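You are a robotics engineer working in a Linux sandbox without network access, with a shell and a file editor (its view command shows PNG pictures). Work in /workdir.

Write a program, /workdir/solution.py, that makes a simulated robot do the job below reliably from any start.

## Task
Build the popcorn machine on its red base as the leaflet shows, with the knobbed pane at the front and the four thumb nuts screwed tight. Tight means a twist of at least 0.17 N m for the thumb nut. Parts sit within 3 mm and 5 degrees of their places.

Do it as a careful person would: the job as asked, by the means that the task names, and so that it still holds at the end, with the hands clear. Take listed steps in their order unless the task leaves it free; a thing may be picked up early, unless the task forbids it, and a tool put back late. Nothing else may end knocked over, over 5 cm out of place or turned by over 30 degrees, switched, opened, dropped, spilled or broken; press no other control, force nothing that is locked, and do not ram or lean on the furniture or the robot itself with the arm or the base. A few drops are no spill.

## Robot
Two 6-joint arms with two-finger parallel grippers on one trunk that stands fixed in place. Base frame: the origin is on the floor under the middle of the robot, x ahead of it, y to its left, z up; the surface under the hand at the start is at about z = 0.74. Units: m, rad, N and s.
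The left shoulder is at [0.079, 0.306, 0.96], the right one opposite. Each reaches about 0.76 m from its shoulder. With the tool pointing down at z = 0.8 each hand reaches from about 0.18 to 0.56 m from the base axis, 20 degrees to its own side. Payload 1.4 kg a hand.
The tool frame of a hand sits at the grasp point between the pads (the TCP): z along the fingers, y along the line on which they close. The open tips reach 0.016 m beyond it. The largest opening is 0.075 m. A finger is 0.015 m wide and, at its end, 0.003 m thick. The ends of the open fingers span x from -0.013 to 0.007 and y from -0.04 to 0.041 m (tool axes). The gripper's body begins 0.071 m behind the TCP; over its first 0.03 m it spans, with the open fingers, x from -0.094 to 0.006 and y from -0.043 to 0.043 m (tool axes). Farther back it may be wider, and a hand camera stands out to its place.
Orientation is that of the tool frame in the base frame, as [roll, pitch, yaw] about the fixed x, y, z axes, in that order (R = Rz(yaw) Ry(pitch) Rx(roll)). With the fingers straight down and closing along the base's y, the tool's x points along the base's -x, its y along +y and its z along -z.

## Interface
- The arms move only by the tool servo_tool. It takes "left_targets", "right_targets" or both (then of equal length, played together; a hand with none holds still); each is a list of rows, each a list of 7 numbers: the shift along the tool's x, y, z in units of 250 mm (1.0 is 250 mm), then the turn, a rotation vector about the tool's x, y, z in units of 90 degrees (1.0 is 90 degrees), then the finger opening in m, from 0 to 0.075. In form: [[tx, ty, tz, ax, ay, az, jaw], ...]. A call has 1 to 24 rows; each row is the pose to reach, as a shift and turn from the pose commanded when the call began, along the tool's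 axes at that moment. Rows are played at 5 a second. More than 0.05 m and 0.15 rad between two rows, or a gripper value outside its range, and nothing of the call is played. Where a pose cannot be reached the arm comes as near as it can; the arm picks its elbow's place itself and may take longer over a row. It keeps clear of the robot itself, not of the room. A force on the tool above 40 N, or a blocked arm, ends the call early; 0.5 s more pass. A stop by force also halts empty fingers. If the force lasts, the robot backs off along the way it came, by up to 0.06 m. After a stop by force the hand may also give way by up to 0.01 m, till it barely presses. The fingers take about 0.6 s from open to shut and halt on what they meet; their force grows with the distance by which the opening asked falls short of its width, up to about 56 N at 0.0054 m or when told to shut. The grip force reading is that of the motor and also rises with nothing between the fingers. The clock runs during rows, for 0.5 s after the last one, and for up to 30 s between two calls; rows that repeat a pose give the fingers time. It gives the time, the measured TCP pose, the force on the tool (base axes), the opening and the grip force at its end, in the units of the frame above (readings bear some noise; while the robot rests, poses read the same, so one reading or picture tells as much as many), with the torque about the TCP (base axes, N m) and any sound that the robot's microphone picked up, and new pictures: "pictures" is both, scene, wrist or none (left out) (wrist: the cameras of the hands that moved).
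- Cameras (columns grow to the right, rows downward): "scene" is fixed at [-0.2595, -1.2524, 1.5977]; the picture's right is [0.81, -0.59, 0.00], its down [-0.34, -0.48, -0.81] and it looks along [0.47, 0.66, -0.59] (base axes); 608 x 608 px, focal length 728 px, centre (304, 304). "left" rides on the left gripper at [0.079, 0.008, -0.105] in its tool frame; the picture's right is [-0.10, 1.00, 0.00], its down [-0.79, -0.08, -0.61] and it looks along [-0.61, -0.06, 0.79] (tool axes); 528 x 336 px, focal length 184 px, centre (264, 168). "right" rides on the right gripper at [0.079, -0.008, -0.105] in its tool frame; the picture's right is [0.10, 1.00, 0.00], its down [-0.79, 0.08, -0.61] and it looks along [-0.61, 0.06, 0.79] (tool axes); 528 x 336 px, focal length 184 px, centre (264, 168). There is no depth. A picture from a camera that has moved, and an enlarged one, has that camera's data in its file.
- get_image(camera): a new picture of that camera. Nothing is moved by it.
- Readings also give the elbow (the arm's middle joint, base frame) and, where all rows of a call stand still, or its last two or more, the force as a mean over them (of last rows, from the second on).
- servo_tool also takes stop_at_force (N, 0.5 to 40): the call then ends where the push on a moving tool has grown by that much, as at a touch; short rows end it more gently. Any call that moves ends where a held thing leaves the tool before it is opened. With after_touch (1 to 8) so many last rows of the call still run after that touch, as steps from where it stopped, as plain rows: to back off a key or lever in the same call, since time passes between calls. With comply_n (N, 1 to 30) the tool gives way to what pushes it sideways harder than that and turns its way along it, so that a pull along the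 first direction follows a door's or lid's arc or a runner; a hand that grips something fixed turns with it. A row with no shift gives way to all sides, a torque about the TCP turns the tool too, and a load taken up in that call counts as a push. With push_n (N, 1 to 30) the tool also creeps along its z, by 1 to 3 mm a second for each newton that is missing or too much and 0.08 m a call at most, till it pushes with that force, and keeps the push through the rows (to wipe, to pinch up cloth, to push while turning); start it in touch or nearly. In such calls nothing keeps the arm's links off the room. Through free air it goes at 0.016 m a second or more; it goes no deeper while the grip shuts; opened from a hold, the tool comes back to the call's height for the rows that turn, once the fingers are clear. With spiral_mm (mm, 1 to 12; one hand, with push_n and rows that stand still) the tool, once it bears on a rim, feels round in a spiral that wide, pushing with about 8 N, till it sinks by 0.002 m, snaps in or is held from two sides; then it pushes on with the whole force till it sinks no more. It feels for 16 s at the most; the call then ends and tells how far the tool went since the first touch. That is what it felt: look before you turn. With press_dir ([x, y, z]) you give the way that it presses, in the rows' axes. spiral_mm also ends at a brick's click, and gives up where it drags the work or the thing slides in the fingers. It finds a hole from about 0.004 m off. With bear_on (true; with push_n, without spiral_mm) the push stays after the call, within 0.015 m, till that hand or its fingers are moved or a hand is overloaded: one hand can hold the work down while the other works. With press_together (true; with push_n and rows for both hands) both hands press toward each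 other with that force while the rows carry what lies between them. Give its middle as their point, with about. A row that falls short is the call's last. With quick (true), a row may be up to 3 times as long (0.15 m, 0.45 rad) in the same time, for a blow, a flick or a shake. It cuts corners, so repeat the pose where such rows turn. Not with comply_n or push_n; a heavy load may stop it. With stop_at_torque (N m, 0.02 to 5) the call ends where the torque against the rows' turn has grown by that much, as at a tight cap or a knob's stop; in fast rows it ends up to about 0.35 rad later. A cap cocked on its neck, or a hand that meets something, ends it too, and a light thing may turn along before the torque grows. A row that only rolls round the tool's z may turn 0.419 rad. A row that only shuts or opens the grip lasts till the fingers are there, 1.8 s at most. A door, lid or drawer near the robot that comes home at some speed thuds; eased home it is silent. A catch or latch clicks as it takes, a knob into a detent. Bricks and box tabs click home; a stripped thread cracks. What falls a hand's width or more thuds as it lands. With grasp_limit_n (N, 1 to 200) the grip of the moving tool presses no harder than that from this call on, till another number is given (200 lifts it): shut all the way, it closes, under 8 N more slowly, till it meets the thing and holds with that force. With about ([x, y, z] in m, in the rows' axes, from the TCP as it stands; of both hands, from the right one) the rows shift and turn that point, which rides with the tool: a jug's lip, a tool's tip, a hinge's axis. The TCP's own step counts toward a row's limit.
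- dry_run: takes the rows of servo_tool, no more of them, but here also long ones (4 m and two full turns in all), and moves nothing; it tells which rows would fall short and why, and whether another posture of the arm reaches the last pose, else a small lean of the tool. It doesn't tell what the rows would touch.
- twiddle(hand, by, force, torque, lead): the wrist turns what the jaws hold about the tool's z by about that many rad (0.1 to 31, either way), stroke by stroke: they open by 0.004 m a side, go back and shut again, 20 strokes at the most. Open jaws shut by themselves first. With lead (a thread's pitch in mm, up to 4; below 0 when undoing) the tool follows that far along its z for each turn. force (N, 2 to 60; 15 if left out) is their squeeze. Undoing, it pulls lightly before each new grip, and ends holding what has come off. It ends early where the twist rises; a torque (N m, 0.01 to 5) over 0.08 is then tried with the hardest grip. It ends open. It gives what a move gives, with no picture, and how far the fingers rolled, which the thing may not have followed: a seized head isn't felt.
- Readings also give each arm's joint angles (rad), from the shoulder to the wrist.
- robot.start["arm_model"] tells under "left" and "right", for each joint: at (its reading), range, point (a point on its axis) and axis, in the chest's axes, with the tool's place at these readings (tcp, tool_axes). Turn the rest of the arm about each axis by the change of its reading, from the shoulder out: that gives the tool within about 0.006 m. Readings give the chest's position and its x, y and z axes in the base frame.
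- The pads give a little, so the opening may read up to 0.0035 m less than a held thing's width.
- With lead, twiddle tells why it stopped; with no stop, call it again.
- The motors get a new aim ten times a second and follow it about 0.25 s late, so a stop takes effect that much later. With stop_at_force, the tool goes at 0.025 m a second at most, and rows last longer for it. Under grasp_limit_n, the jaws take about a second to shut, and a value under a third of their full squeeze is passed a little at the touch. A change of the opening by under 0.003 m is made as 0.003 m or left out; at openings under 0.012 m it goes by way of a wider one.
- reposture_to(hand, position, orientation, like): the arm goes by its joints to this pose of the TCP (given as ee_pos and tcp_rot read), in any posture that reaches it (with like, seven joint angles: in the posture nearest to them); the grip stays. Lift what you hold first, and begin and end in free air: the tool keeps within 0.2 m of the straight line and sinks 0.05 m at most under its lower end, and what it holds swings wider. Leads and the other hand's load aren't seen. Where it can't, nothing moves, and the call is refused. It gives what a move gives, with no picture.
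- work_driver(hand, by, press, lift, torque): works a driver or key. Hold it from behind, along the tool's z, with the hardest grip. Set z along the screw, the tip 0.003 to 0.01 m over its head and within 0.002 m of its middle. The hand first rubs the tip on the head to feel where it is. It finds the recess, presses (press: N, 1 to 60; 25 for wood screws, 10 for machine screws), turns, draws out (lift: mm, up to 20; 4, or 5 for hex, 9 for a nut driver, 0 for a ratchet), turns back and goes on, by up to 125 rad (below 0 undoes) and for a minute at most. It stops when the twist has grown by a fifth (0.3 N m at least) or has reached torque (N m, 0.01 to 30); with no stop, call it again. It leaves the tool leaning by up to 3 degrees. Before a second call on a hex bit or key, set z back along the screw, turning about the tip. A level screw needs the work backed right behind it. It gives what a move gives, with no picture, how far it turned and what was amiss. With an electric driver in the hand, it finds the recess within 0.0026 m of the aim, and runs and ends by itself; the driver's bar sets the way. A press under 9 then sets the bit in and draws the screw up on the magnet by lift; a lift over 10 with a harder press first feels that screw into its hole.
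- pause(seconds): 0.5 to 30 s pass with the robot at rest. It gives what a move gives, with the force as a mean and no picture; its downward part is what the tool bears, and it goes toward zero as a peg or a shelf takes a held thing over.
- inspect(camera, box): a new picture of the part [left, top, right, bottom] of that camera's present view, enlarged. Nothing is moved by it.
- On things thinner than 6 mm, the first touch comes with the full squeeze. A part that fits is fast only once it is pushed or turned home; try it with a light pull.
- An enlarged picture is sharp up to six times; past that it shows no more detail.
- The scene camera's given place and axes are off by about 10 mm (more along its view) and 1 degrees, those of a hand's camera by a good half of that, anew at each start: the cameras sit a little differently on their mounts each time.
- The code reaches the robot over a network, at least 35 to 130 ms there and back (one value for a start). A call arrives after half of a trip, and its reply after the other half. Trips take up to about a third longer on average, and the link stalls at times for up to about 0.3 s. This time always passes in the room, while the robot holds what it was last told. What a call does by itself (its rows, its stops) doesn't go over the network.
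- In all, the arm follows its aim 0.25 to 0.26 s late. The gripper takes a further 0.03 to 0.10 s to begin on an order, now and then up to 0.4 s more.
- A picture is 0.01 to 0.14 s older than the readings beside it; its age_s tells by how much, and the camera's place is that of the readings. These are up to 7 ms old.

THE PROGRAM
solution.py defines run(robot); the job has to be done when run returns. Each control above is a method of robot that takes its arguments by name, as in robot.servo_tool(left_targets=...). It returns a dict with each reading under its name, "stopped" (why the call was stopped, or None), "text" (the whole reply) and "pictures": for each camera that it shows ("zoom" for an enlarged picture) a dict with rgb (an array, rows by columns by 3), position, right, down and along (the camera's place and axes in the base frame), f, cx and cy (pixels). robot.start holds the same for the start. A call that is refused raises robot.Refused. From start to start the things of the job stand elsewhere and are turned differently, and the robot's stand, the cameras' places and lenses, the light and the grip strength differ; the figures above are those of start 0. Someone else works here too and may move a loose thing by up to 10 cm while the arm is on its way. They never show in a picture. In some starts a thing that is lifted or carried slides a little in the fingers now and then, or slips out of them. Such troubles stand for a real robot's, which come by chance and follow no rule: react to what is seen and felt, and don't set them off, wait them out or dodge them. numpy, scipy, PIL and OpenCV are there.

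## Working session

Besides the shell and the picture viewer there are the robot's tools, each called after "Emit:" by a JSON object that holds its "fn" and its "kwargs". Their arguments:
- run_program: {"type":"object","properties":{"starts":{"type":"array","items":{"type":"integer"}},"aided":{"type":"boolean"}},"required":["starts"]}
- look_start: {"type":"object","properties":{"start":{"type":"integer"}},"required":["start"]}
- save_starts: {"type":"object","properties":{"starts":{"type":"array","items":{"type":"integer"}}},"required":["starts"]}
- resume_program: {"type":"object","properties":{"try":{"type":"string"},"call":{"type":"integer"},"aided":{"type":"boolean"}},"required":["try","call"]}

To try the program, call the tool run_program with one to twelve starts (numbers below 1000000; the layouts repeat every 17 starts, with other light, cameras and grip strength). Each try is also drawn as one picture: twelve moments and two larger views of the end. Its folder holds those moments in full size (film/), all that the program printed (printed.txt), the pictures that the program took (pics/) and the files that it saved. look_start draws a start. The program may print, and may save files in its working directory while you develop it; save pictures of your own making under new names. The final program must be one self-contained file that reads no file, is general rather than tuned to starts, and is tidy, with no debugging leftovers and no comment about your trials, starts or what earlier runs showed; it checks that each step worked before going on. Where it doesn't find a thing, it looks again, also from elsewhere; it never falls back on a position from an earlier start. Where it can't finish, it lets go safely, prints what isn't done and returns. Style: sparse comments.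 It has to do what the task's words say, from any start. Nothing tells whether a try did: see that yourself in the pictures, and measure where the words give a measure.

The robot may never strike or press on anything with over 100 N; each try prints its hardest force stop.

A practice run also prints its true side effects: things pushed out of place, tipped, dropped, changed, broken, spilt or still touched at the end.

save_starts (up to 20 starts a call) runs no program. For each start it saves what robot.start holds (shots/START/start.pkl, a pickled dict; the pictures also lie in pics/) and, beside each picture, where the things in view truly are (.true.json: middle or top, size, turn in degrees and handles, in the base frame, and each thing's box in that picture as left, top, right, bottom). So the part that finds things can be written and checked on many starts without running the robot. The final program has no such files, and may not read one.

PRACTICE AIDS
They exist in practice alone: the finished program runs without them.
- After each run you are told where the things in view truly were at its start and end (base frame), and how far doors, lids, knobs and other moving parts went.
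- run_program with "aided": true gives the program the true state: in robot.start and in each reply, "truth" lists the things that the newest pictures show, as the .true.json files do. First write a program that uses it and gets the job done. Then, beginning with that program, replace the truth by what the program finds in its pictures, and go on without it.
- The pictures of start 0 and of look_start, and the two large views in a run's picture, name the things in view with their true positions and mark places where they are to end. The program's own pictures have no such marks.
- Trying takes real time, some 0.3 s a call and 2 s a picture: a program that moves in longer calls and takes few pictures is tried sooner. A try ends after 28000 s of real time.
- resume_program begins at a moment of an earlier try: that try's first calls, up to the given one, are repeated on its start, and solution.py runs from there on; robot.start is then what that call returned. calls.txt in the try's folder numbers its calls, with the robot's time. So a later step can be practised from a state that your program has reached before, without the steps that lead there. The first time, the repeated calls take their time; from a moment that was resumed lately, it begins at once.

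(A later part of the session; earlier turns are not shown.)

```bash
cd /workdir && ls && du -sh runs/* | tail -15 && wc -l src/*.py
```

```text
__pycache__
build.sh
dev
final.py
pics
runs
shots
solution.py
src
src_bak12
start0
tmp
4.0K	runs/035_start50
4.0K	runs/035_start54
4.0K	runs/035_start55
1004M	runs/036_start39
794M	runs/036_start42
865M	runs/036_start48
821M	runs/036_start50
810M	runs/036_start55
788M	runs/036_start57
861M	runs/036_start60
844M	runs/036_start61
894M	runs/036_start64
1.2G	runs/036_start66
841M	runs/036_start68
851M	runs/036_start70
   177 src/10_geometry.py
   258 src/20_shapes.py
   186 src/30_vision.py
   185 src/40_arm.py
   136 src/50_world.py
    52 src/60_survey.py
   104 src/62_search.py
   100 src/64_kinds.py
   187 src/70_scene.py
   205 src/74_handling.py
   301 src/76_moving.py
   210 src/78_assembly.py
   112 src/79_screwing.py
   219 src/80_job.py
  2432 total
```

```bash
cd /workdir && cat src/80_job.py
```

```text
# ---------------------------------------------------------------- the job

ATTEMPTS = 8


class Job(Screwing):
    def seat(self, goal, depth):
        """Fit the held part at its goal, which lies this far below where it first meets its seat."""
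        thing, rim = self.right.held, up(depth) @ goal
        self.approach(rim, depth)
        for attempt in range(4):
            if thing.name == 'post':
                started = self.tuck(rim, attempt)
            elif thing.kind.passable:
                started = self.slot(rim, attempt)
            else:
                aside = 0.0025 * (attempt > 0) * turn(2, 2.1 * attempt + 5 * self.doubt) @ X
                over = up(-0.004) @ self.hover(pose(aside + 0.004 * Z) @ rim)
                started = not self.mates or self.settle(over, 0.003)
            if started and self.sink(pose(self.lean(goal[:3, 3]) * (thing.name != 'roof')) @ goal, 1 if thing.kind.level > 0.06 else 4):
                return
            self.bear(between(self.where(), up(0.008) @ rim, 4 + int(depth / 0.01)))
        raise Trouble('the %s did not go in' % thing.name)

    def misfit(self, thing, goal):
        """How far a part on the base is from its goal; under 1 will do."""
        middle = thing.shape.hull[:, 2].max() / 2 * Z
        shift = (apply(thing.local, middle) - apply(goal, middle) - self.lean(apply(goal, middle))) @ goal[:3, :3]
        askew = wrap(yaw_of(inv(goal) @ thing.local), thing.shape.period) if thing.shape.period and thing.name != 'stirrer' else 0
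        play = (7, 4.5) if thing.kind.passable else {'lid': 2.7, 'nut': 7}.get(thing.name, 4.5)
        return max(norm(shift[:2] / play) / MM, shift[2] / (0.003 if self.mates or thing.name == 'post' else 0.002), -shift[2] / 0.005,
                   norm(thing.local[:2, 2]) / (0.02 if thing.name == 'pan' else 0.09), abs(askew) / (0.2 if thing.name == 'post' else 0.07))

    def sits(self, thing, goal):
        """Whether a part has come to rest at its goal; before saying no, both cameras look again from new places."""
        for again in (False, True):
            for arm in (self.right, self.left) * again:
                self.rest(self.left)
                self.view(arm, thing, thing.points()[::6], 0.2)
            try:
                self.sight(thing)
            except Lost:
                if again:
                    raise
                continue
            log('PLACED', thing.name, diff(thing.local, goal) * 1000, round(self.misfit(thing, goal), 2))
            if self.misfit(thing, goal) < 1:
                return True
        return False

    def install(self, thing, goal, depth):
        if thing.name == 'nut':
            if thing.carrier is not self.base or not thing.turns or norm(diff(thing.local, goal)[:2]) > 0.008:
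                self.fetch(thing, turned(up(0.005) @ goal, 0), depth, self.stroke_costs(goal))
                self.start_nut(goal, depth)
            self.tighten(thing, goal)
        elif thing.carrier is not self.base or self.misfit(thing, goal) > 1:
            goal = self.fetch(thing, turned(goal, thing.shape.period), depth)
            self.seat(goal, depth)
            self.let_go(self.right, self.base)
        if thing.turns < RUN_DOWN and not self.sits(thing, goal):
            raise Trouble('the %s does not sit right' % thing.name)
        thing.fitted, thing.goal = True, goal
        thing.local = pose((thing.local - goal)[:3, 3] * (1, 1, 0) * (thing.name in ('roof', 'nut'))) @ goal
        self.rest(self.left)

    def back_off(self):
        for arm in sorted((self.left, self.right), key=lambda arm: bool(arm.held)):
            arm.sag = arm.sag * bool(arm.held)
            for _ in range(6 if arm.held else 2):
                if self.clearance(arm, arm.q, arm.gap, load=arm.held and (arm.held, arm.held.local))[0] > 0.012:
                    break
                arm.line(up(0.03) @ arm.pose() if arm.held else arm.pose() @ up(-0.03))

    def nearest_first(self, place):
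        return sorted((self.left, self.right), key=lambda arm: norm(place - shoulder(arm.side)))

    def confirm(self, thing, T):
        """Take a close look at a loose thing that may be at T, and see how it lies; False if it is not there."""
        before = thing.carrier, thing.local
        thing.put(T)
        for arm in self.nearest_first(T[:3, 3]):
            try:
                self.view(arm, thing, thing.points()[::6], 0.16)
            except Trouble:
                continue
            picture = arm.close_up(thing.points(0.025))
            shot('posture_%d' % Spy.n, picture)
            score, seen_at = Survey(self, [picture]).locate(thing)
            if score > 0.25 and thing.distance(apply(seen_at, thing.shape.hull)).min() < 0.005:
                thing.put(seen_at)
                return True
            self.rest(arm)
            break
        thing.carrier, thing.local = before
        return False

    def search(self, thing):
        """Look for a thing where it was, then round about there, then all over the table."""
        place, pictures, wrong = thing.pose()[:3, 3], [], []
        if thing.carrier is None:
            place = np.r_[place[:2], self.table]
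        arms = self.nearest_first(place)
        for arm in arms:
            self.rest(arm)
            arm.jaw = arm.jaw if arm.held else OPEN
        for arm in arms:
            try:
                self.view(arm, thing, around(place + 0.05 * Z, 0.03), 0.28)
            except Trouble:
                continue
            pictures.append(arm.close_up(around(place, 0.13)))
            shot('lost_%d' % Spy.n, pictures[-1])
            shown = self.look(arm, thing, 2 * NUDGED)
            self.rest(arm)
            if shown and thing.name in TUMBLERS and thing.carrier is None:
                self.confirm(thing, thing.pose())
            if shown:
                return
        for shift in (None, 0, 0.15):
            for arm in arms * (shift is not None):
                pictures += self.sweep(arm, shift)
                self.rest(arm)
            for _ in range(2):
                score, T = Survey(self, pictures).locate(thing, wrong)
                if score > 0.25 and T[2, 2] > 0.9 and thing.name not in TUMBLERS:
                    return thing.put(T)
                if score < 0.07 or not thing.kind.falls:
                    break
                if self.confirm(thing, T):
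                    return
                wrong.append(Thing('wrong place', thing.shape, T))
        raise Trouble('the %s was not found again' % thing.name)

    def refind(self, thing):
        if isinstance(thing.carrier, Arm):
            self.travel(thing.carrier, thing.carrier.joints(up(0.02) @ thing.carrier.pose())[0])
            return
        if thing.dropped:
            below = upright((*thing.pose()[:2, 3], self.table + thing.kind.floor), yaw_of(thing.pose()))
            thing.local, thing.dropped = thing.home if norm((below - thing.home)[:2, 3]) < 0.02 else below, False
        self.search(thing)

    def persist(self, action, *arguments):
        """Carry a step through, getting clear and looking again whenever it fails."""
        lost = None
        for attempt in range(ATTEMPTS):
            self.doubt = min(0.2 * attempt, 0.8)
            try:
                if attempt:
                    self.back_off()
                if lost:
                    self.refind(lost)
                    lost = None
                return action(*arguments)
            except (Trouble, ValueError, IndexError, self.right.robot.Refused) as trouble:
                log('TROUBLE', trouble, where_from(self))
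                print('Setback:', trouble)
                lost, last = getattr(trouble, 'thing', lost), trouble
        raise Trouble(last)

    def steps(self):
        """The leaflet's steps: part, its place on the base (mm), its turn, and how deep it goes in (mm)."""
        for name, z, depth in (('pan', -4, 58.5), ('heater', -0.8, 55), ('pot', 20.5, 34), ('stirrer', 24.6, 30), ('lid', 64.5, 4)):
            if min(self.take_costs(arm, self.named(name)[0]).min() for arm in (self.left, self.right)) == np.inf:
                self.persist(self.bring_base)
            yield name, (0, 0, z), 0, depth
        self.persist(self.bring_base)
        self.persist(self.keep_in_reach, self.named('roof')[0], up(0.13), 0.017)
        sockets = sorted(SOCKETS, key=lambda at: -norm(apply(self.base.pose(), np.r_[at, 0] * MM) - shoulder(-1)))
        yield from (('post', (*at, -27), 0, 27) for at in sockets)
        yield from (('narrow pane', (way * sockets[0][0], 0, 0), PI / 2, 130) for way in (1, -1))
        yield from (('wide pane', (0, 65, 0), 0, 130), ('knobbed pane', (0, -65, 0), 0, 130), ('roof', (0, 0, 130), 0, 17))
        yield from (('nut', (*at, 138), 0, 9) for at in sockets)
        yield from (('cup', (0, 36, 119.7), 0, 18.3), ('sign', (0, -10, 143), 0, 15))

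    def step(self, name, at, yaw, depth):
        thing = min((thing for thing in self.named(name) if not thing.fitted),
                    key=lambda thing: (name == 'nut' and min(self.take_costs(self.right, thing).min(), self.take_costs(self.left, thing).min() + 1),
                                       thing.pose()[0, 3]))
        goal = upright(np.array(at) * MM, yaw)
        self.mates = [mate for mate in self.things if mate.fitted and mate.name in WOBBLE
                      and mate.distance(apply(self.base.pose() @ goal, thing.shape.hull)).min() < 0.011]
        if name == 'nut':
            self.mates = [*self.named('roof'), Thing('stud', stud_shape(), goal, self.base)]
        self.persist(self.install, thing, goal, depth * MM)

    def put_back(self, arm):
        """Set a held thing down where it was taken, or failing that on whatever is below it."""
        if arm.held and self.doubt < 0.3:
            self.rest(self.other(arm))
            self.set_down(arm, arm.held.home)
        elif arm.held:
            arm.line(up(self.table - arm.held.points()[:, 2].min()) @ arm.pose(), 0.005, stop_at_force=8)
            self.let_go(arm)

    def withdraw(self):
        """Put down whatever is still held and take both hands away."""
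        for action in (self.put_back, self.rest):
            for arm in (self.left, self.right):
                try:
                    self.persist(action, arm)
                except Trouble as trouble:
                    print('While withdrawing:', trouble)


def run(robot):
    job = Job(robot)
    try:
        job.learn()
        for step in job.steps():
            job.step(*step)
    except Trouble as trouble:
        print('Stopped:', trouble)
    job.withdraw()
    left = [thing.name for thing in job.things if thing.kind and not thing.fitted and thing.name != 'base']
    print('Not done: ' + (', '.join(left) or 'everything') if left or not job.named('nut') else 'The popcorn machine is built.')
```

```bash
cd /workdir && rm -rf runs/036_start*/fits runs/036_start*/pics && du -sh runs /workdir && cat src/74_handling.py
```

```text
1.4G	runs
220M	/workdir


# ---------------------------------------------------------------- looking, picking up and putting down

STEADY = spread_of(3, 4)
NUDGED = spread_of((6, 6, 2), (6, 6, 80))
GRIPPED = spread_of((4, 0.8, 4), (12, 80, 12))
LIFT, BACK = 0.04, 0.055


def up(height):
    return pose(np.asarray(height)[..., None] * Z)


def spun(angle):
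    return upright((0, 0, 0), angle)


def turned(T, period):
    """All poses that are as good as T for a shape with this symmetry."""
    return T @ spun(np.arange(0, 2 * PI - 1e-6, period or PI / 12))


def around(point, size):
    return point + grid(*[(-size, size)] * 3).T


def in_hand(thing):
    """Where a held thing is expected, centred and square between the pads, and how far it may be from there."""
    hand, pinch = thing.carrier.pose(), thing.local @ thing.grip
    T = hand @ pose(-pinch[1, 3] * Y) @ about(pinch[:3, 3], np.cross(pinch[:3, 1], Y)) @ thing.local
    carry = lever(T[:3, 3] - hand[:3, 3]) @ np.kron(np.eye(2), hand[:3, :3])
    return T, carry @ GRIPPED @ carry.T + spread_of(0, (0, 0, 150 * (thing.name == 'stirrer')))


def slips(thing):
    """Poses to which a held thing may have slid or swung between the pads."""
    hand = thing.carrier.pose()
    return [up(-drop) @ about(hand[:3, 3], swing * hand[:3, 1]) @ in_hand(thing)[0]
            for swing in (0, 0.2, -0.2, 0.45, -0.45) for drop in (0.008, 0.016, 0.024, 0.034) if drop < thing.shape.hull[:, 2].max() / 2]


def edge_on(thing, eyes):
    """How much too flat an angle these eyes have on a plate, to make it out."""
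    ways = unit(apply(inv(thing.pose()), eyes) - thing.shape.hull.mean(0))
    return (0.55 - abs(ways[..., 1])).clip(0) * bool(thing.kind and thing.kind.passable)


def cheapest(costs, count):
    return np.unravel_index(np.argsort(costs, None)[:min(count, np.isfinite(costs).sum())], costs.shape)


def taking(T, grips):
    at = T @ grips
    return np.stack([at @ up(-BACK), at @ up(-BACK / 2), at, up(LIFT) @ at], -3)


def giving(T, grips, depth):
    at = T @ grips
    return np.stack([up(depth + 0.02) @ at, up(depth / 2) @ at, at, at @ up(-0.035)], -3)


class Handling(Scene):
    """Looks at single parts, picks them up and lets them go."""

    def match(self, views, prior, spread, others=()):
        """The best fit near the prior, or else near other poses; None if the pictures do not show the thing."""
        best, bar = None, -1
        starts = [prior, prior, *nudge(prior, self.random.multivariate_normal(np.zeros(6), spread, 3)), *others]
        for k, T in enumerate(starts):
            found = fit(views, T, spread, 50) if k else fit(views, T, spread / 4, 20)
            worth = merit(found, prior if k < 5 else T, spread) - 0.04 * (k > 0) - 0.04 * (k >= 5)
            if worth > bar and found[1] > 0.38 and colour_match(views[0], found[0]) > 0.1:
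                best, bar = found, worth
            if k and best and best[1] > 0.62:
                break
        seen(views, (best or found)[0], prior, best[1] if best else 0)
        return best

    def blind(self, arm, thing):
        return edge_on(thing, (arm.pose() @ arm.mount)[:3, 3]) > 0.33

    def look(self, arm, thing, spread=NUDGED):
        """Move the thing's estimate to where the arm's camera shows it; False if it does not."""
        if self.blind(arm, thing):
            return False
        pictures, prior, others = [arm.close_up(thing.points(0.015))], thing.pose(), ()
        if isinstance(thing.carrier, Arm):
            prior, spread = in_hand(thing)
            spread, others = spread + (arm is not thing.carrier) * 2 * STEADY, slips(thing)
        found = self.match(self.views(thing.shape, pictures, thing), prior, spread, others)
        if found:
            thing.put(found[0], thing.carrier)
        return bool(found)

    def view(self, arm, thing, points, distance=0.24, across=0 * Z, ahead=()):
        """Take the camera to where it looks down on points of a thing, across a given line and out of the other arm's way."""
        draw, target, screens = self.random.uniform, points.mean(0), self.screens(arm, thing)
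        pitch, far = draw(-0.4, 1.0, 3000), draw(0.95, 2.0, 3000) ** 2
        T = viewpoints(arm, target, far * distance, bearing(arm, target) + draw(-1.2, 1.2, 3000), pitch, draw(-0.8, 0.8, 3000))
        q, eyes = arm.joints(T)[0], (T @ arm.mount)[:, :3, 3]
        costs = 0.5 * (self.effort(arm, T[:, None]) + pitch) + 0.2 * norm(q - arm.q, axis=1) + 1.5 * far
        costs += 2 * (unit(eyes - target) @ across) ** 2 + 6 * edge_on(thing, eyes + thing.points().mean(0) - target)
        (ranked,), best = cheapest(costs, 3000), []
        while len(ranked) and len(best) < 60:
            some, ranked = ranked[:100], ranked[100:]
            balls = arm.balls(q[some], arm.jaw)
            room = np.min([self.apart(arm, *balls, theirs) for theirs in (self.other(arm).q, *ahead)], 0)
            best += list(some[(self.clearance(arm, q[some], arm.jaw) > 0.035) & (room > 0.055)])
        if not best:
            raise Trouble('no view for the %s arm' % arm.name)
        hidden = np.array([1 - unhidden(points, eye, screens).mean() for eye in eyes[best]])
        k = np.argmin(costs[best] + 3 * hidden + draw(0, self.doubt, len(best)))
        log('view', arm.name, *(round(float(v[k]), 2) for v in (far[best] * distance, pitch[best], hidden, edge_on(thing, eyes[best]))))
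        self.travel(arm, q[best[k]])

    def effort(self, arm, tools):
        """How awkward each run of tool poses is; infinite if out of reach."""
        q, room = arm.joints(tools)
        room = room.min(-1)
        return np.where(room > 0.03, 0.05 / room.clip(0.01) + 0.08 * (q[..., 4:] ** 2).sum(-1).mean(-1), np.inf)

    def crowding(self, arm, tools, jaw, skip=(), extra=()):
        """A cost for each run of tool poses that passes close to things; infinite if the hand would touch."""
        q, least = arm.joints(tools)[0], np.zeros(0)
        if len(q):
            least = self.clearance(arm, q.reshape(-1, 6), jaw, skip, partner=False, extra=extra).reshape(q.shape[:-1]).min(-1)
        return np.where(least > 0.0002, 0.002 / (least.clip(0) + 0.003), np.inf)

    def grasp(self, arm, thing, grip):
        """Close the hand on a thing, with the tool at this pose in the thing's frame."""
        kind = thing.kind
        arm.jaw = kind.opening
        near = inv(grip) @ up(0.018) @ grip if thing is self.base else up(-0.018)
        stages = (up(-BACK), NUDGED), (near, STEADY + NUDGED / 16)
        if kind.passable:
            self.view(arm, thing, thing.points()[::6], 0.2)
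            if not self.look(arm, thing, NUDGED + spread_of(0, 15)):
                raise Lost(thing)
        self.travel(arm, arm.joints(thing.pose() @ grip @ up(-BACK))[0])
        for standoff, spread in stages:
            arm.reach(thing.pose() @ grip @ standoff, 0.004)
            if kind.passable:
                continue
            before = thing.pose()
            if not self.look(arm, thing, spread):
                arm.line(before @ grip @ up(-BACK))
                raise Lost(thing)
            if norm(diff(thing.pose() @ grip, before @ grip)[:3]) > 0.003:
                arm.reach(thing.pose() @ grip @ standoff, 0.004)
        arm.reach(thing.pose() @ grip, 0.0025, 0.006)
        arm.grip(0, 6, grasp_limit_n=kind.squeeze)
        log('gap', thing.name, round(arm.gap * 1000, 1))
        if not kind.least < arm.gap < kind.width + 0.004:
            arm.grip(kind.opening)
            arm.line(arm.pose() @ up(-BACK))
            raise Lost(thing)
        thing.put(thing.pose(), arm)
        thing.grip, arm.held = grip, thing
        thing.put(in_hand(thing)[0], arm)

    def check_hold(self, arm):
        """See how the thing lies in the hand; True if it has shifted there."""
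        thing, before = arm.held, arm.held.pose()
        self.look(arm, thing)
        return norm(diff(thing.pose(), before)[:3]) > 0.005

    def pick(self, arm, thing, grip, lift=LIFT):
        """Grasp a thing and lift it; where it sticks fast, it is let go again."""
        self.rest(self.other(arm))
        if arm.held is thing:
            return
        carrier = thing.carrier
        self.grasp(arm, thing, grip)
        thing.home = thing.pose()
        for _ in range(3):
            try:
                arm.reach(up(lift) @ thing.home @ inv(thing.local), 0.005)
            except Trouble:
                if not arm.held or (thing.pose() - thing.home)[2, 3] > 0.025:
                    raise
                arm.line(thing.home @ inv(thing.local), 0.004)
                self.let_go(arm, carrier)
                raise Lost(thing)
            if not self.check_hold(arm):
                break

    def let_go(self, arm, carrier=None, slack=0.01, back=0.035):
        thing = arm.held
        if thing.carrier is arm:
            thing.put(thing.pose(), carrier)
        arm.held, arm.sag = None, 0 * arm.sag
        arm.send([arm.q] * 4, arm.gap + slack)
        arm.line(arm.pose() @ up(-back))

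    def set_down(self, arm, T):
        thing = arm.held
        self.travel(arm, arm.joints(up(LIFT) @ T @ inv(thing.local))[0])
        self.check_hold(arm)
        arm.reach(up(0.01) @ T @ inv(thing.local), 0.003)
        arm.line(up(-0.002) @ T @ inv(thing.local), 0.004, force=-1.5 * Z, at=thing.local[:3, 3])
        self.let_go(arm, slack=0.02, back=BACK)
        thing.put(pose((thing.pose() - T)[:3, 3] * (1, 1, 0)) @ T)
```

```bash
cd /workdir && cat src/78_assembly.py src/79_screwing.py
```

```text
# ---------------------------------------------------------------- fitting the parts

SLACK = spread_of(0.15, 1.5)
PLACED = spread_of(3, 30)
WOBBLE = {'post': spread_of(0.3, 11), 'roof': spread_of((1.2, 1.2, 0.4), (3, 3, 10)), 'stud': spread_of((2, 2, 1), 3)}


def circling(count, turns):
    angles = np.arange(count) * 2 * PI * turns / count
    return np.c_[np.cos(angles), np.sin(angles), 0 * angles] * np.minimum(1, np.arange(count)[::-1, None] / 3)


class Fitting(Moving):
    """Fits the part in the right hand; poses and forces are in the base's frame, points in the part's."""

    def where(self):
        return inv(self.base.pose()) @ self.right.held.pose()

    def tool_for(self, T):
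        return self.base.pose() @ T @ inv(self.right.held.local)

    def bear(self, poses, force=0 * Z, at=0 * Z):
        if not self.right.steer(self.tool_for(poses), force @ self.base.pose()[:3, :3].T, apply(self.right.held.local, at)):
            raise Trouble('the right arm was stopped')

    def lean(self, point):
        """How far the mates stand from their goals near this point."""
        shifts, weights = [0 * Z], [1]
        for mate in [mate for mate in self.mates if mate.name == self.mates[-1].name]:
            near = apply(inv(mate.goal), point).clip(mate.shape.hull.min(0), mate.shape.hull.max(0))
            shifts.append(apply(mate.local, near) - apply(mate.goal, near))
            weights.append((norm(apply(mate.goal, near) - point) + 0.01) ** -4)
        return np.average(shifts, 0, weights) * (1, 1, 0)

    def sight(self, thing, at=0 * Z):
        """Measure the base, a part and its mates with both cameras; the left camera's own error is worked out with them."""
        bodies, focus = [self.base, thing, *self.mates], apply(thing.pose(), at)
        level = upright((*self.base.pose()[:2, 3], self.table + BASE_TOP), yaw_of(self.base.pose()))
        priors, spreads = zip((level, STEADY), in_hand(thing) if self.right.held is thing else (thing.pose(), PLACED),
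                              *((level @ mate.local, WOBBLE[mate.name]) for mate in self.mates))
        total = np.linalg.inv(block_diag(*spreads, 2 * STEADY))
        pulls, maps, shown = np.zeros(len(total)), np.eye(len(total)).reshape(len(bodies) + 1, 6, -1), set()
        for k in range(2, len(bodies)):
            maps[k, :, :6] = lever(priors[k][:3, 3] - level[:3, 3])
        watched = bodies[any(mate.name == 'roof' for mate in self.mates):]
        for arm in (self.right, self.left):
            pictures = [arm.close_up(np.concatenate([body.points(0.008) for body in watched])), arm.close_up(around(focus, 0.025))]
            for k in (0, *range(2, len(bodies)), 1):
                body, prior = bodies[k], priors[k]
                if body not in watched or self.blind(arm, body):
                    continue
                depends = maps[k] + lever(prior[:3, 3] - focus) @ maps[-1] * (arm is self.left)
                gain = np.linalg.solve(total, depends.T).T
                found = self.match(self.views(body.shape, pictures, body), nudge(prior, gain @ pulls),
                                   spreads[k] / (6 if body in shown else 2) + gain @ depends.T,
                                   slips(thing) if body is self.right.held and body not in shown else ())
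                if found:
                    T, _, information, pull = found
                    damped = depends.T @ np.linalg.inv(2 * np.eye(6) + information @ SLACK)
                    total += damped @ information @ depends
                    pulls += damped @ (pull + information @ diff(T, prior))
                    shown.add(body)
        if shown <= {thing} or thing not in shown:
            raise Lost(self.base if shown <= {thing} else thing)
        steps = maps @ np.linalg.solve(total, pulls)
        log('   sight', *(diff(nudge(prior, step), body.pose()) * 1000 for body, prior, step in zip(bodies[:2], priors, steps)), steps[-1] * 1000)
        for body, prior, step in zip(bodies, priors, steps):
            body.put(nudge(prior, step), body.carrier)
        log('   leans', [self.lean(apply(mate.goal, mate.shape.hull[:, 2].max() * Z))[:2] * 1000 for mate in self.mates])

    def hover(self, wanted, at=0 * Z, tolerance=0.002):
        """Bring the held part to a pose, by sight; gives that pose as shifted with the mates."""
        thing = self.right.held
        target = pose(self.lean(apply(wanted, at))) @ wanted
        for _ in range(4):
            self.right.reach(self.tool_for(target), 0.004, 0.008)
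            self.sight(thing, at)
            if not thing.shape.period:
                respin = spun(yaw_of(inv(self.where()) @ wanted))
                thing.local, thing.grip = thing.local @ respin, inv(respin) @ thing.grip
            target = pose(self.lean(apply(wanted, at))) @ wanted
            miss = diff(self.where() @ pose(at), target @ pose(at))
            log('hover', miss * 1000)
            miss = norm(miss * (1, 1, 0.5, 0.05, 0.05, 0.05))
            if miss < tolerance:
                break
        if miss > 2 * tolerance:
            raise Trouble('the %s could not be held over its place' % thing.name)
        return target

    def approach(self, rim, depth):
        """Hold the part over its seat, with the left camera watching its foot."""
        arm, thing = self.right, self.right.held
        self.rest(self.left)
        height = next((h for h in (0.055, 0.04) if thing.kind.passable and np.isfinite(self.awkwardness(up(h) @ rim))), 0.025)
        self.travel(arm, arm.joints(self.tool_for(up(height) @ rim))[0])
        watched = apply(self.base.pose() @ up(0.003) @ rim, thing.foot())
        tools = self.tool_for(up(np.array([0, -depth / 2, -depth])) @ rim)
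        self.view(self.left, thing, watched, 0.2, unit(watched.mean(0) - (arm.pose() @ arm.mount)[:3, 3]),
                  arm.joints(np.r_[tools, tools[2:] @ up(-0.035)])[0])
        if thing.kind.passable:
            self.sight(thing)
        self.check_hold(arm)
        self.hover(up(0.015) @ rim, tolerance=0.005)

    def awkwardness(self, T):
        tools = self.tool_for(T)[None, None]
        return (self.effort(self.right, tools) + self.crowding(self.right, tools, self.right.gap, [self.right.held]))[0]

    def tuck(self, rim, attempt):
        """Start a square foot in its socket: lean it, dip the low corner in, slide that home and straighten up."""
        side = self.right.held.grip[:3, 1]
        corners = [0.01 * (i * np.cross(side, Z) + j * side) for i, j in CORNERS]
        leanings = [rim @ about(corner, np.cross(Z, unit(corner)) * 0.14) for corner in corners]
        (usable,) = cheapest(np.array([self.awkwardness(T) for T in leanings]) + 0.3 * (CORNERS[:, 0] < 0), 3)
        if not len(usable):
            raise Trouble('there is no room to lean the post')
        corner, leaning = corners[usable[attempt % len(usable)]], leanings[usable[attempt % len(usable)]]
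        toward = rim[:3, :3] @ unit(corner)
        short = pose(-0.004 * toward) @ leaning
        self.hover(up(0.003) @ short, corner)
        self.bear(between(up(0.003) @ short, up(-0.002) @ short, 6), np.linspace(0, -1.5, 6)[:, None] * Z, corner)
        log('  landed', (apply(self.where(), corner) - apply(rim, corner)) * 1000, toward, self.right.force())
        self.bear(between(up(-0.002) @ short, up(-0.003) @ leaning, 8), np.linspace(0.2, 1.5, 8)[:, None] * toward - 1.5 * Z, corner)
        log('  slid', (apply(self.where(), corner) - apply(rim, corner)) * 1000)
        twist = spun(0.025 * circling(16, 4)[:, 0])
        self.bear(between(up(-0.003) @ leaning, up(-0.006) @ rim, 16) @ twist, np.linspace(1.2, 0.3, 16)[:, None] * toward - 2 * Z, corner)
        log('  straight', diff(self.where(), rim) * 1000)
        return norm(diff(self.where(), rim)[:2]) < 0.004

    def catch(self, T, corner, way, bias=0 * Z):
        """Lower a corner into its groove; if it lands beside it, push it across till it drops in."""
        spot, along, stray = apply(T, corner), np.cross(way, Z), 0.0
        self.bear(between(self.where(), up(-0.004) @ T, 6), np.linspace(0, 1, 6)[:, None] * bias, corner)
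        if (apply(self.where(), corner) - spot) @ way > 0.003:
            way = -way
        for push in np.arange(0, 3.1, 0.3):
            moved = apply(self.where(), corner) - spot
            log('  catch', round(push, 1), round(moved @ way * 1000, 1), moved * 1000, self.right.force())
            if moved[2] < -0.0035 or moved @ way > 0.008:
                return abs(moved @ way) < 0.008
            stray = np.clip(stray + 0.6 * moved @ along, -0.003, 0.003)
            aim = (moved @ way + 0.001) * way - stray * along + (min(moved[2], 0.001) - 0.003) * Z
            self.bear([pose(aim) @ T] * 2, bias + push * way - 1.2 * Z, corner)
        return False

    def lodge(self, T, corner, along, across):
        """Press a pane's end against its post and work it from side to side; True if it has gone home in the groove."""
        sway = circling(18, 2)[:, 1:2] * across
        self.bear(pose(0.0035 * sway + 0.002 * along) @ between(self.where(), T, 18), 0.5 * along + 0.4 * sway, corner)
        moved = apply(self.where(), corner) - apply(T, corner)
        log('  lodged', round(moved @ along * 1000, 1), round(moved @ across * 1000, 1), round(moved[2] * 1000, 1))
        return moved @ along > -0.0005 and abs(moved @ across) < 0.006

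    def slot(self, rim, attempt):
        """Start a plate in its grooves: first the end under the hand, with the other lifted clear of its stud, then that."""
        plate, way = self.right.held, (-1) ** attempt
        half = plate.shape.hull[:, 0].max()
        rigid, side = plate.name == 'sign', np.sign(plate.grip[0, 3] - 0.02 * plate.grip[0, 2])
        end, tilt = min(itertools.product((1, -1), (0.12,) if rigid else (0.2, 0.16)),
                        key=lambda lean: self.awkwardness(rim @ about(lean[0] * half * X, lean[0] * lean[1] * Y)) - 0.4 * lean[0] * side - 9 * lean[1])
        first, along, across, inset = end * half * X, end * rim[:3, 0], way * rim[:3, 1], 0.002 if rigid else 0.0008
        short, dip = MM * np.array((5, (5, 3, 2.5, 4)[attempt]) if rigid else ((1.5, 4.5, 0.8, 6.5)[attempt], 8))
        start = pose(0.003 * Z - inset * across - short * along) @ rim @ about(first, tilt * end * Y)
        log('  slot', end, tilt, way)
        if not self.catch(up(-0.003) @ self.hover(start, first), first, across):
            return False
        raised = about(first, 0.0015 / half * end * Y)
        dipped = rim @ about(-first, dip / (2 * half) * end * Y) @ about(first, inset / (2 * half) * way * end * Z) @ raised
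        if not rigid and not self.lodge(dipped, first, along, across):
            return False
        over = self.hover(pose((0.0017 if rigid else 0.0007) * along) @ dipped, -first, 0.003 if rigid else 0.002)
        log('  second', (apply(self.where(), -first) - apply(over, -first)) * 1000, (apply(self.where(), first) - apply(rim, first)) * 1000, along, across)
        return self.catch(over @ inv(raised), -first, across, 0.8 * rigid * along)

    def above(self, T):
        """How far the highest corner of the held part still is above where it would be at T."""
        hull = self.right.held.shape.hull
        return (apply(self.where(), hull) - apply(T, hull))[:, 2].max()

    def settle(self, T, deep):
        """Land the held part at T and circle ever wider, bearing lightly, till all of it has dropped this deep."""
        self.bear(between(self.where(), up(-deep - 0.0015) @ T, 5))
        for radius in (3, 4, 5, 6, 7):
            log('  settle', radius, round(-self.above(T) * 1000, 1), diff(self.where(), T) * 1000, self.right.force())
            if self.above(T) < -deep:
                break
            T = pose((self.where() - T)[:3, 3] * (0.3, 0.3, 0)) @ T
            rounds = radius * MM * circling(16, 1.75) + (min(self.above(T), 0) - 0.0003 * radius) * Z
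            self.bear(pose(rounds) @ T @ spun(0.015 * circling(16, 4)[:, 0]), -2 * Z)
        return self.above(T) < -deep

    def sink(self, goal, sway):
        """Lower the held part to its goal by stages, circling where it sticks; True once it is there."""
        stalls = 0
        for _ in range(16):
            strength, low = min(0.3 + 0.35 * stalls, 1), max(self.above(goal) - (0.015 if stalls else 0.03), 0)
            heights = np.r_[np.linspace(self.where()[2, 3] - goal[2, 3], low, 6)[1:], [low] * 8 * bool(stalls or not low)]
            rounds = circling(len(heights), len(heights) / 6)
            self.bear(up(heights) @ goal @ spun(0.02 * strength * rounds[:, 0]), rounds * sway * strength - (2 + 2 * strength) * Z)
            log('  sunk', stalls, diff(self.where(), goal) * 1000)
            if stalls > (self.right.held.name == 'pan') and self.where()[2, 3] - goal[2, 3] < (0.0038 if self.mates else 0.002):
                foot = self.right.held.foot()
                return norm((apply(self.where(), foot) - apply(goal, foot))[:, :2], axis=1).max() < 0.008
            stalls = stalls + 1 if not low or self.above(goal) > low + 0.006 else 0
            if stalls == 4:
                break
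        return False


# ---------------------------------------------------------------- the thumb nuts

TIGHT = 0.32
WRIST_FRICTION = 0.11
NUT_OPENING = 0.037
RUN_DOWN = 4.5


class Screwing(Fitting):
    def stroke(self, goal, tilt):
        """The longest run of tool poses, at this tilt, that turns a nut at this goal clockwise."""
        place, arm = (self.base.pose() @ goal)[:3, 3], self.right
        tools = astride(place + 0.0205 * Z, bearing(arm, place) - degrees(-150, 150, 7.5), np.full(41, tilt))
        free = self.effort(arm, up(np.array([0, 0.03]))[None] @ tools[:, None]) < 1.0
        free[free] = np.isfinite(self.crowding(arm, up(0.002) @ tools[free][:, None], NUT_OPENING, self.named('nut')))
        return max((tools[i:j] for i, j in np.flatnonzero(np.diff(np.r_[0, free, 0])).reshape(-1, 2)), key=len, default=tools[:0])[:24]

    def stroke_costs(self, goal):
        """For each grip on a nut, how short a stroke it allows."""
        lengths = np.array([len(self.stroke(goal, tilt)) for tilt in TILTS])
        log('strokes', lengths)
        costs = np.where(lengths > 6, 1.2 * (1 - lengths / max(lengths.max(), 1)) + 0.5 * (TILTS > 0.65), np.inf)
        return np.resize(costs, len(KINDS['nut'].grips))

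    def on_stud(self, height):
        self.sight(self.right.held)
        offset = diff(self.where(), self.mates[-1].local)
        log('  PROBE', offset[:3] * 1000)
        return norm(offset[:2]) < 0.003 and offset[2] < height

    def start_nut(self, goal, depth):
        """Set the held nut on its stud and give it a first turn."""
        arm, nut, stud = self.right, self.right.held, self.mates[-1]
        tools = self.stroke(goal, np.arccos(-nut.grip[2, 2]) * -np.sign(nut.grip[2, 0]))
        if len(tools) < 5:
            raise Trouble('there is no room to turn the nut')
        poses = goal @ spun(yaw_of(inv(self.base.pose() @ goal) @ tools @ inv(nut.grip)))
        self.approach(up(depth) @ poses[0], depth)
        for _ in range(5):
            over = self.hover(up(depth + 0.003) @ poses[0], tolerance=0.0015)
            self.settle(up(stud.local[2, 3] + depth - over[2, 3]) @ over, 0.0015)
            if self.on_stud(depth - 0.001):
                break
            self.bear(between(self.where(), up(0.002) @ over, 4))
            if self.on_stud(depth + 0.0005):
                break
        else:
            raise Trouble('the nut missed its stud')
        poses = up(-0.001) @ pose(self.where()[:3, 3] - goal[:3, 3]) @ poses
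        self.rest(self.left)
        arm.grip(0, 2, grasp_limit_n=15)
        self.bear(poses, -2.5 * Z)
        log('  nut turned', diff(self.where(), goal)[:3] * 1000, arm.torque)
        self.let_go(arm, self.base)
        nut.turns = len(poses) / 48

    def pinch(self, nut, squeeze):
        self.right.grip(0, 2, grasp_limit_n=squeeze)
        if not nut.kind.least < self.right.gap < nut.kind.width + 0.004:
            self.right.grip(NUT_OPENING)
            raise Lost(nut)

    def twist(self, T, place):
        """The torque that resists the right hand, at T, about the upright through a place."""
        return self.right.torque[2] + np.cross(T[:3, 3] - place, self.right.load)[2] - WRIST_FRICTION

    def wring(self, tools, place):
        """Turn on in small steps, feeling the twist; True once it is enough."""
        arm, angle, twists = self.right, 0.0, [0, 0]
        while angle < 0.13 * (len(tools) - 1) and arm.gap > KINDS['nut'].least:
            T = about(place, -angle * Z) @ tools[0]
            arm.steer([T] * 2, -0.7 * Z)
            twists.append(self.twist(T, place))
            twist = np.mean(twists[-3:])
            log('   wring', round(angle * 1000), round(-diff(arm.pose(), tools[0])[5] * 1000), round(arm.torque[2], 2), round(twists[-1], 2), diff(arm.pose(), T)[:3] * 1000, round(arm.gap * 1000, 1))
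            if twist > TIGHT or (angle > 0.4 and twist < 0.05):
                return twist > TIGHT
            angle += min((TIGHT - twist) / 7 + 0.01, 0.035)
        return False

    def tighten(self, nut, goal):
        """Run the nut down with a light grip till it binds, then wring it with a hard one."""
        arm, lengths = self.right, [len(self.stroke(goal, tilt)) - 8 * abs(tilt) for tilt in TILTS[:-1]]
        seat = pose(self.lean(goal[:3, 3])) @ goal
        tools, place = self.stroke(seat, TILTS[np.argmax(lengths)]), (self.base.pose() @ seat)[:3, 3]
        self.rest(self.left)
        arm.jaw = NUT_OPENING
        self.travel(arm, arm.joints(up(0.03) @ tools[0])[0])
        binds = bound = tight = False
        for _ in range(int(12 * 48 / len(tools))):
            if norm(diff(arm.pose(), tools[0])[:3]) > 0.002:
                arm.reach(tools[0], 0.002, 0.006)
            self.pinch(nut, 200 if binds else 14)
            if binds:
                tight, bound, binds = self.wring(tools, place), True, False
            else:
                binds = not arm.steer(tools[1:], -0.7 * Z, stop_at_torque=0.1) or self.twist(tools[-1], place) > 0.1
                log('  stroke', _, len(tools), round(arm.torque[2], 2), round(arm.gap * 1000, 1), diff(arm.pose(), tools[-1]) * 1000)
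            done = norm(diff(tools, arm.pose())[:, 3:], axis=1).argmin()
            nut.turns += done / 48
            arm.grip(NUT_OPENING, 3)
            if tight:
                break
            arm.steer(tools[done::-1])
        arm.line(up(0.03) @ arm.pose())
        nut.local = up(0.003 * (not bound)) @ seat
        log('turns', nut.turns, tight)
        if not tight:
            nut.turns *= bound
            raise Trouble('the nut did not come tight')
```

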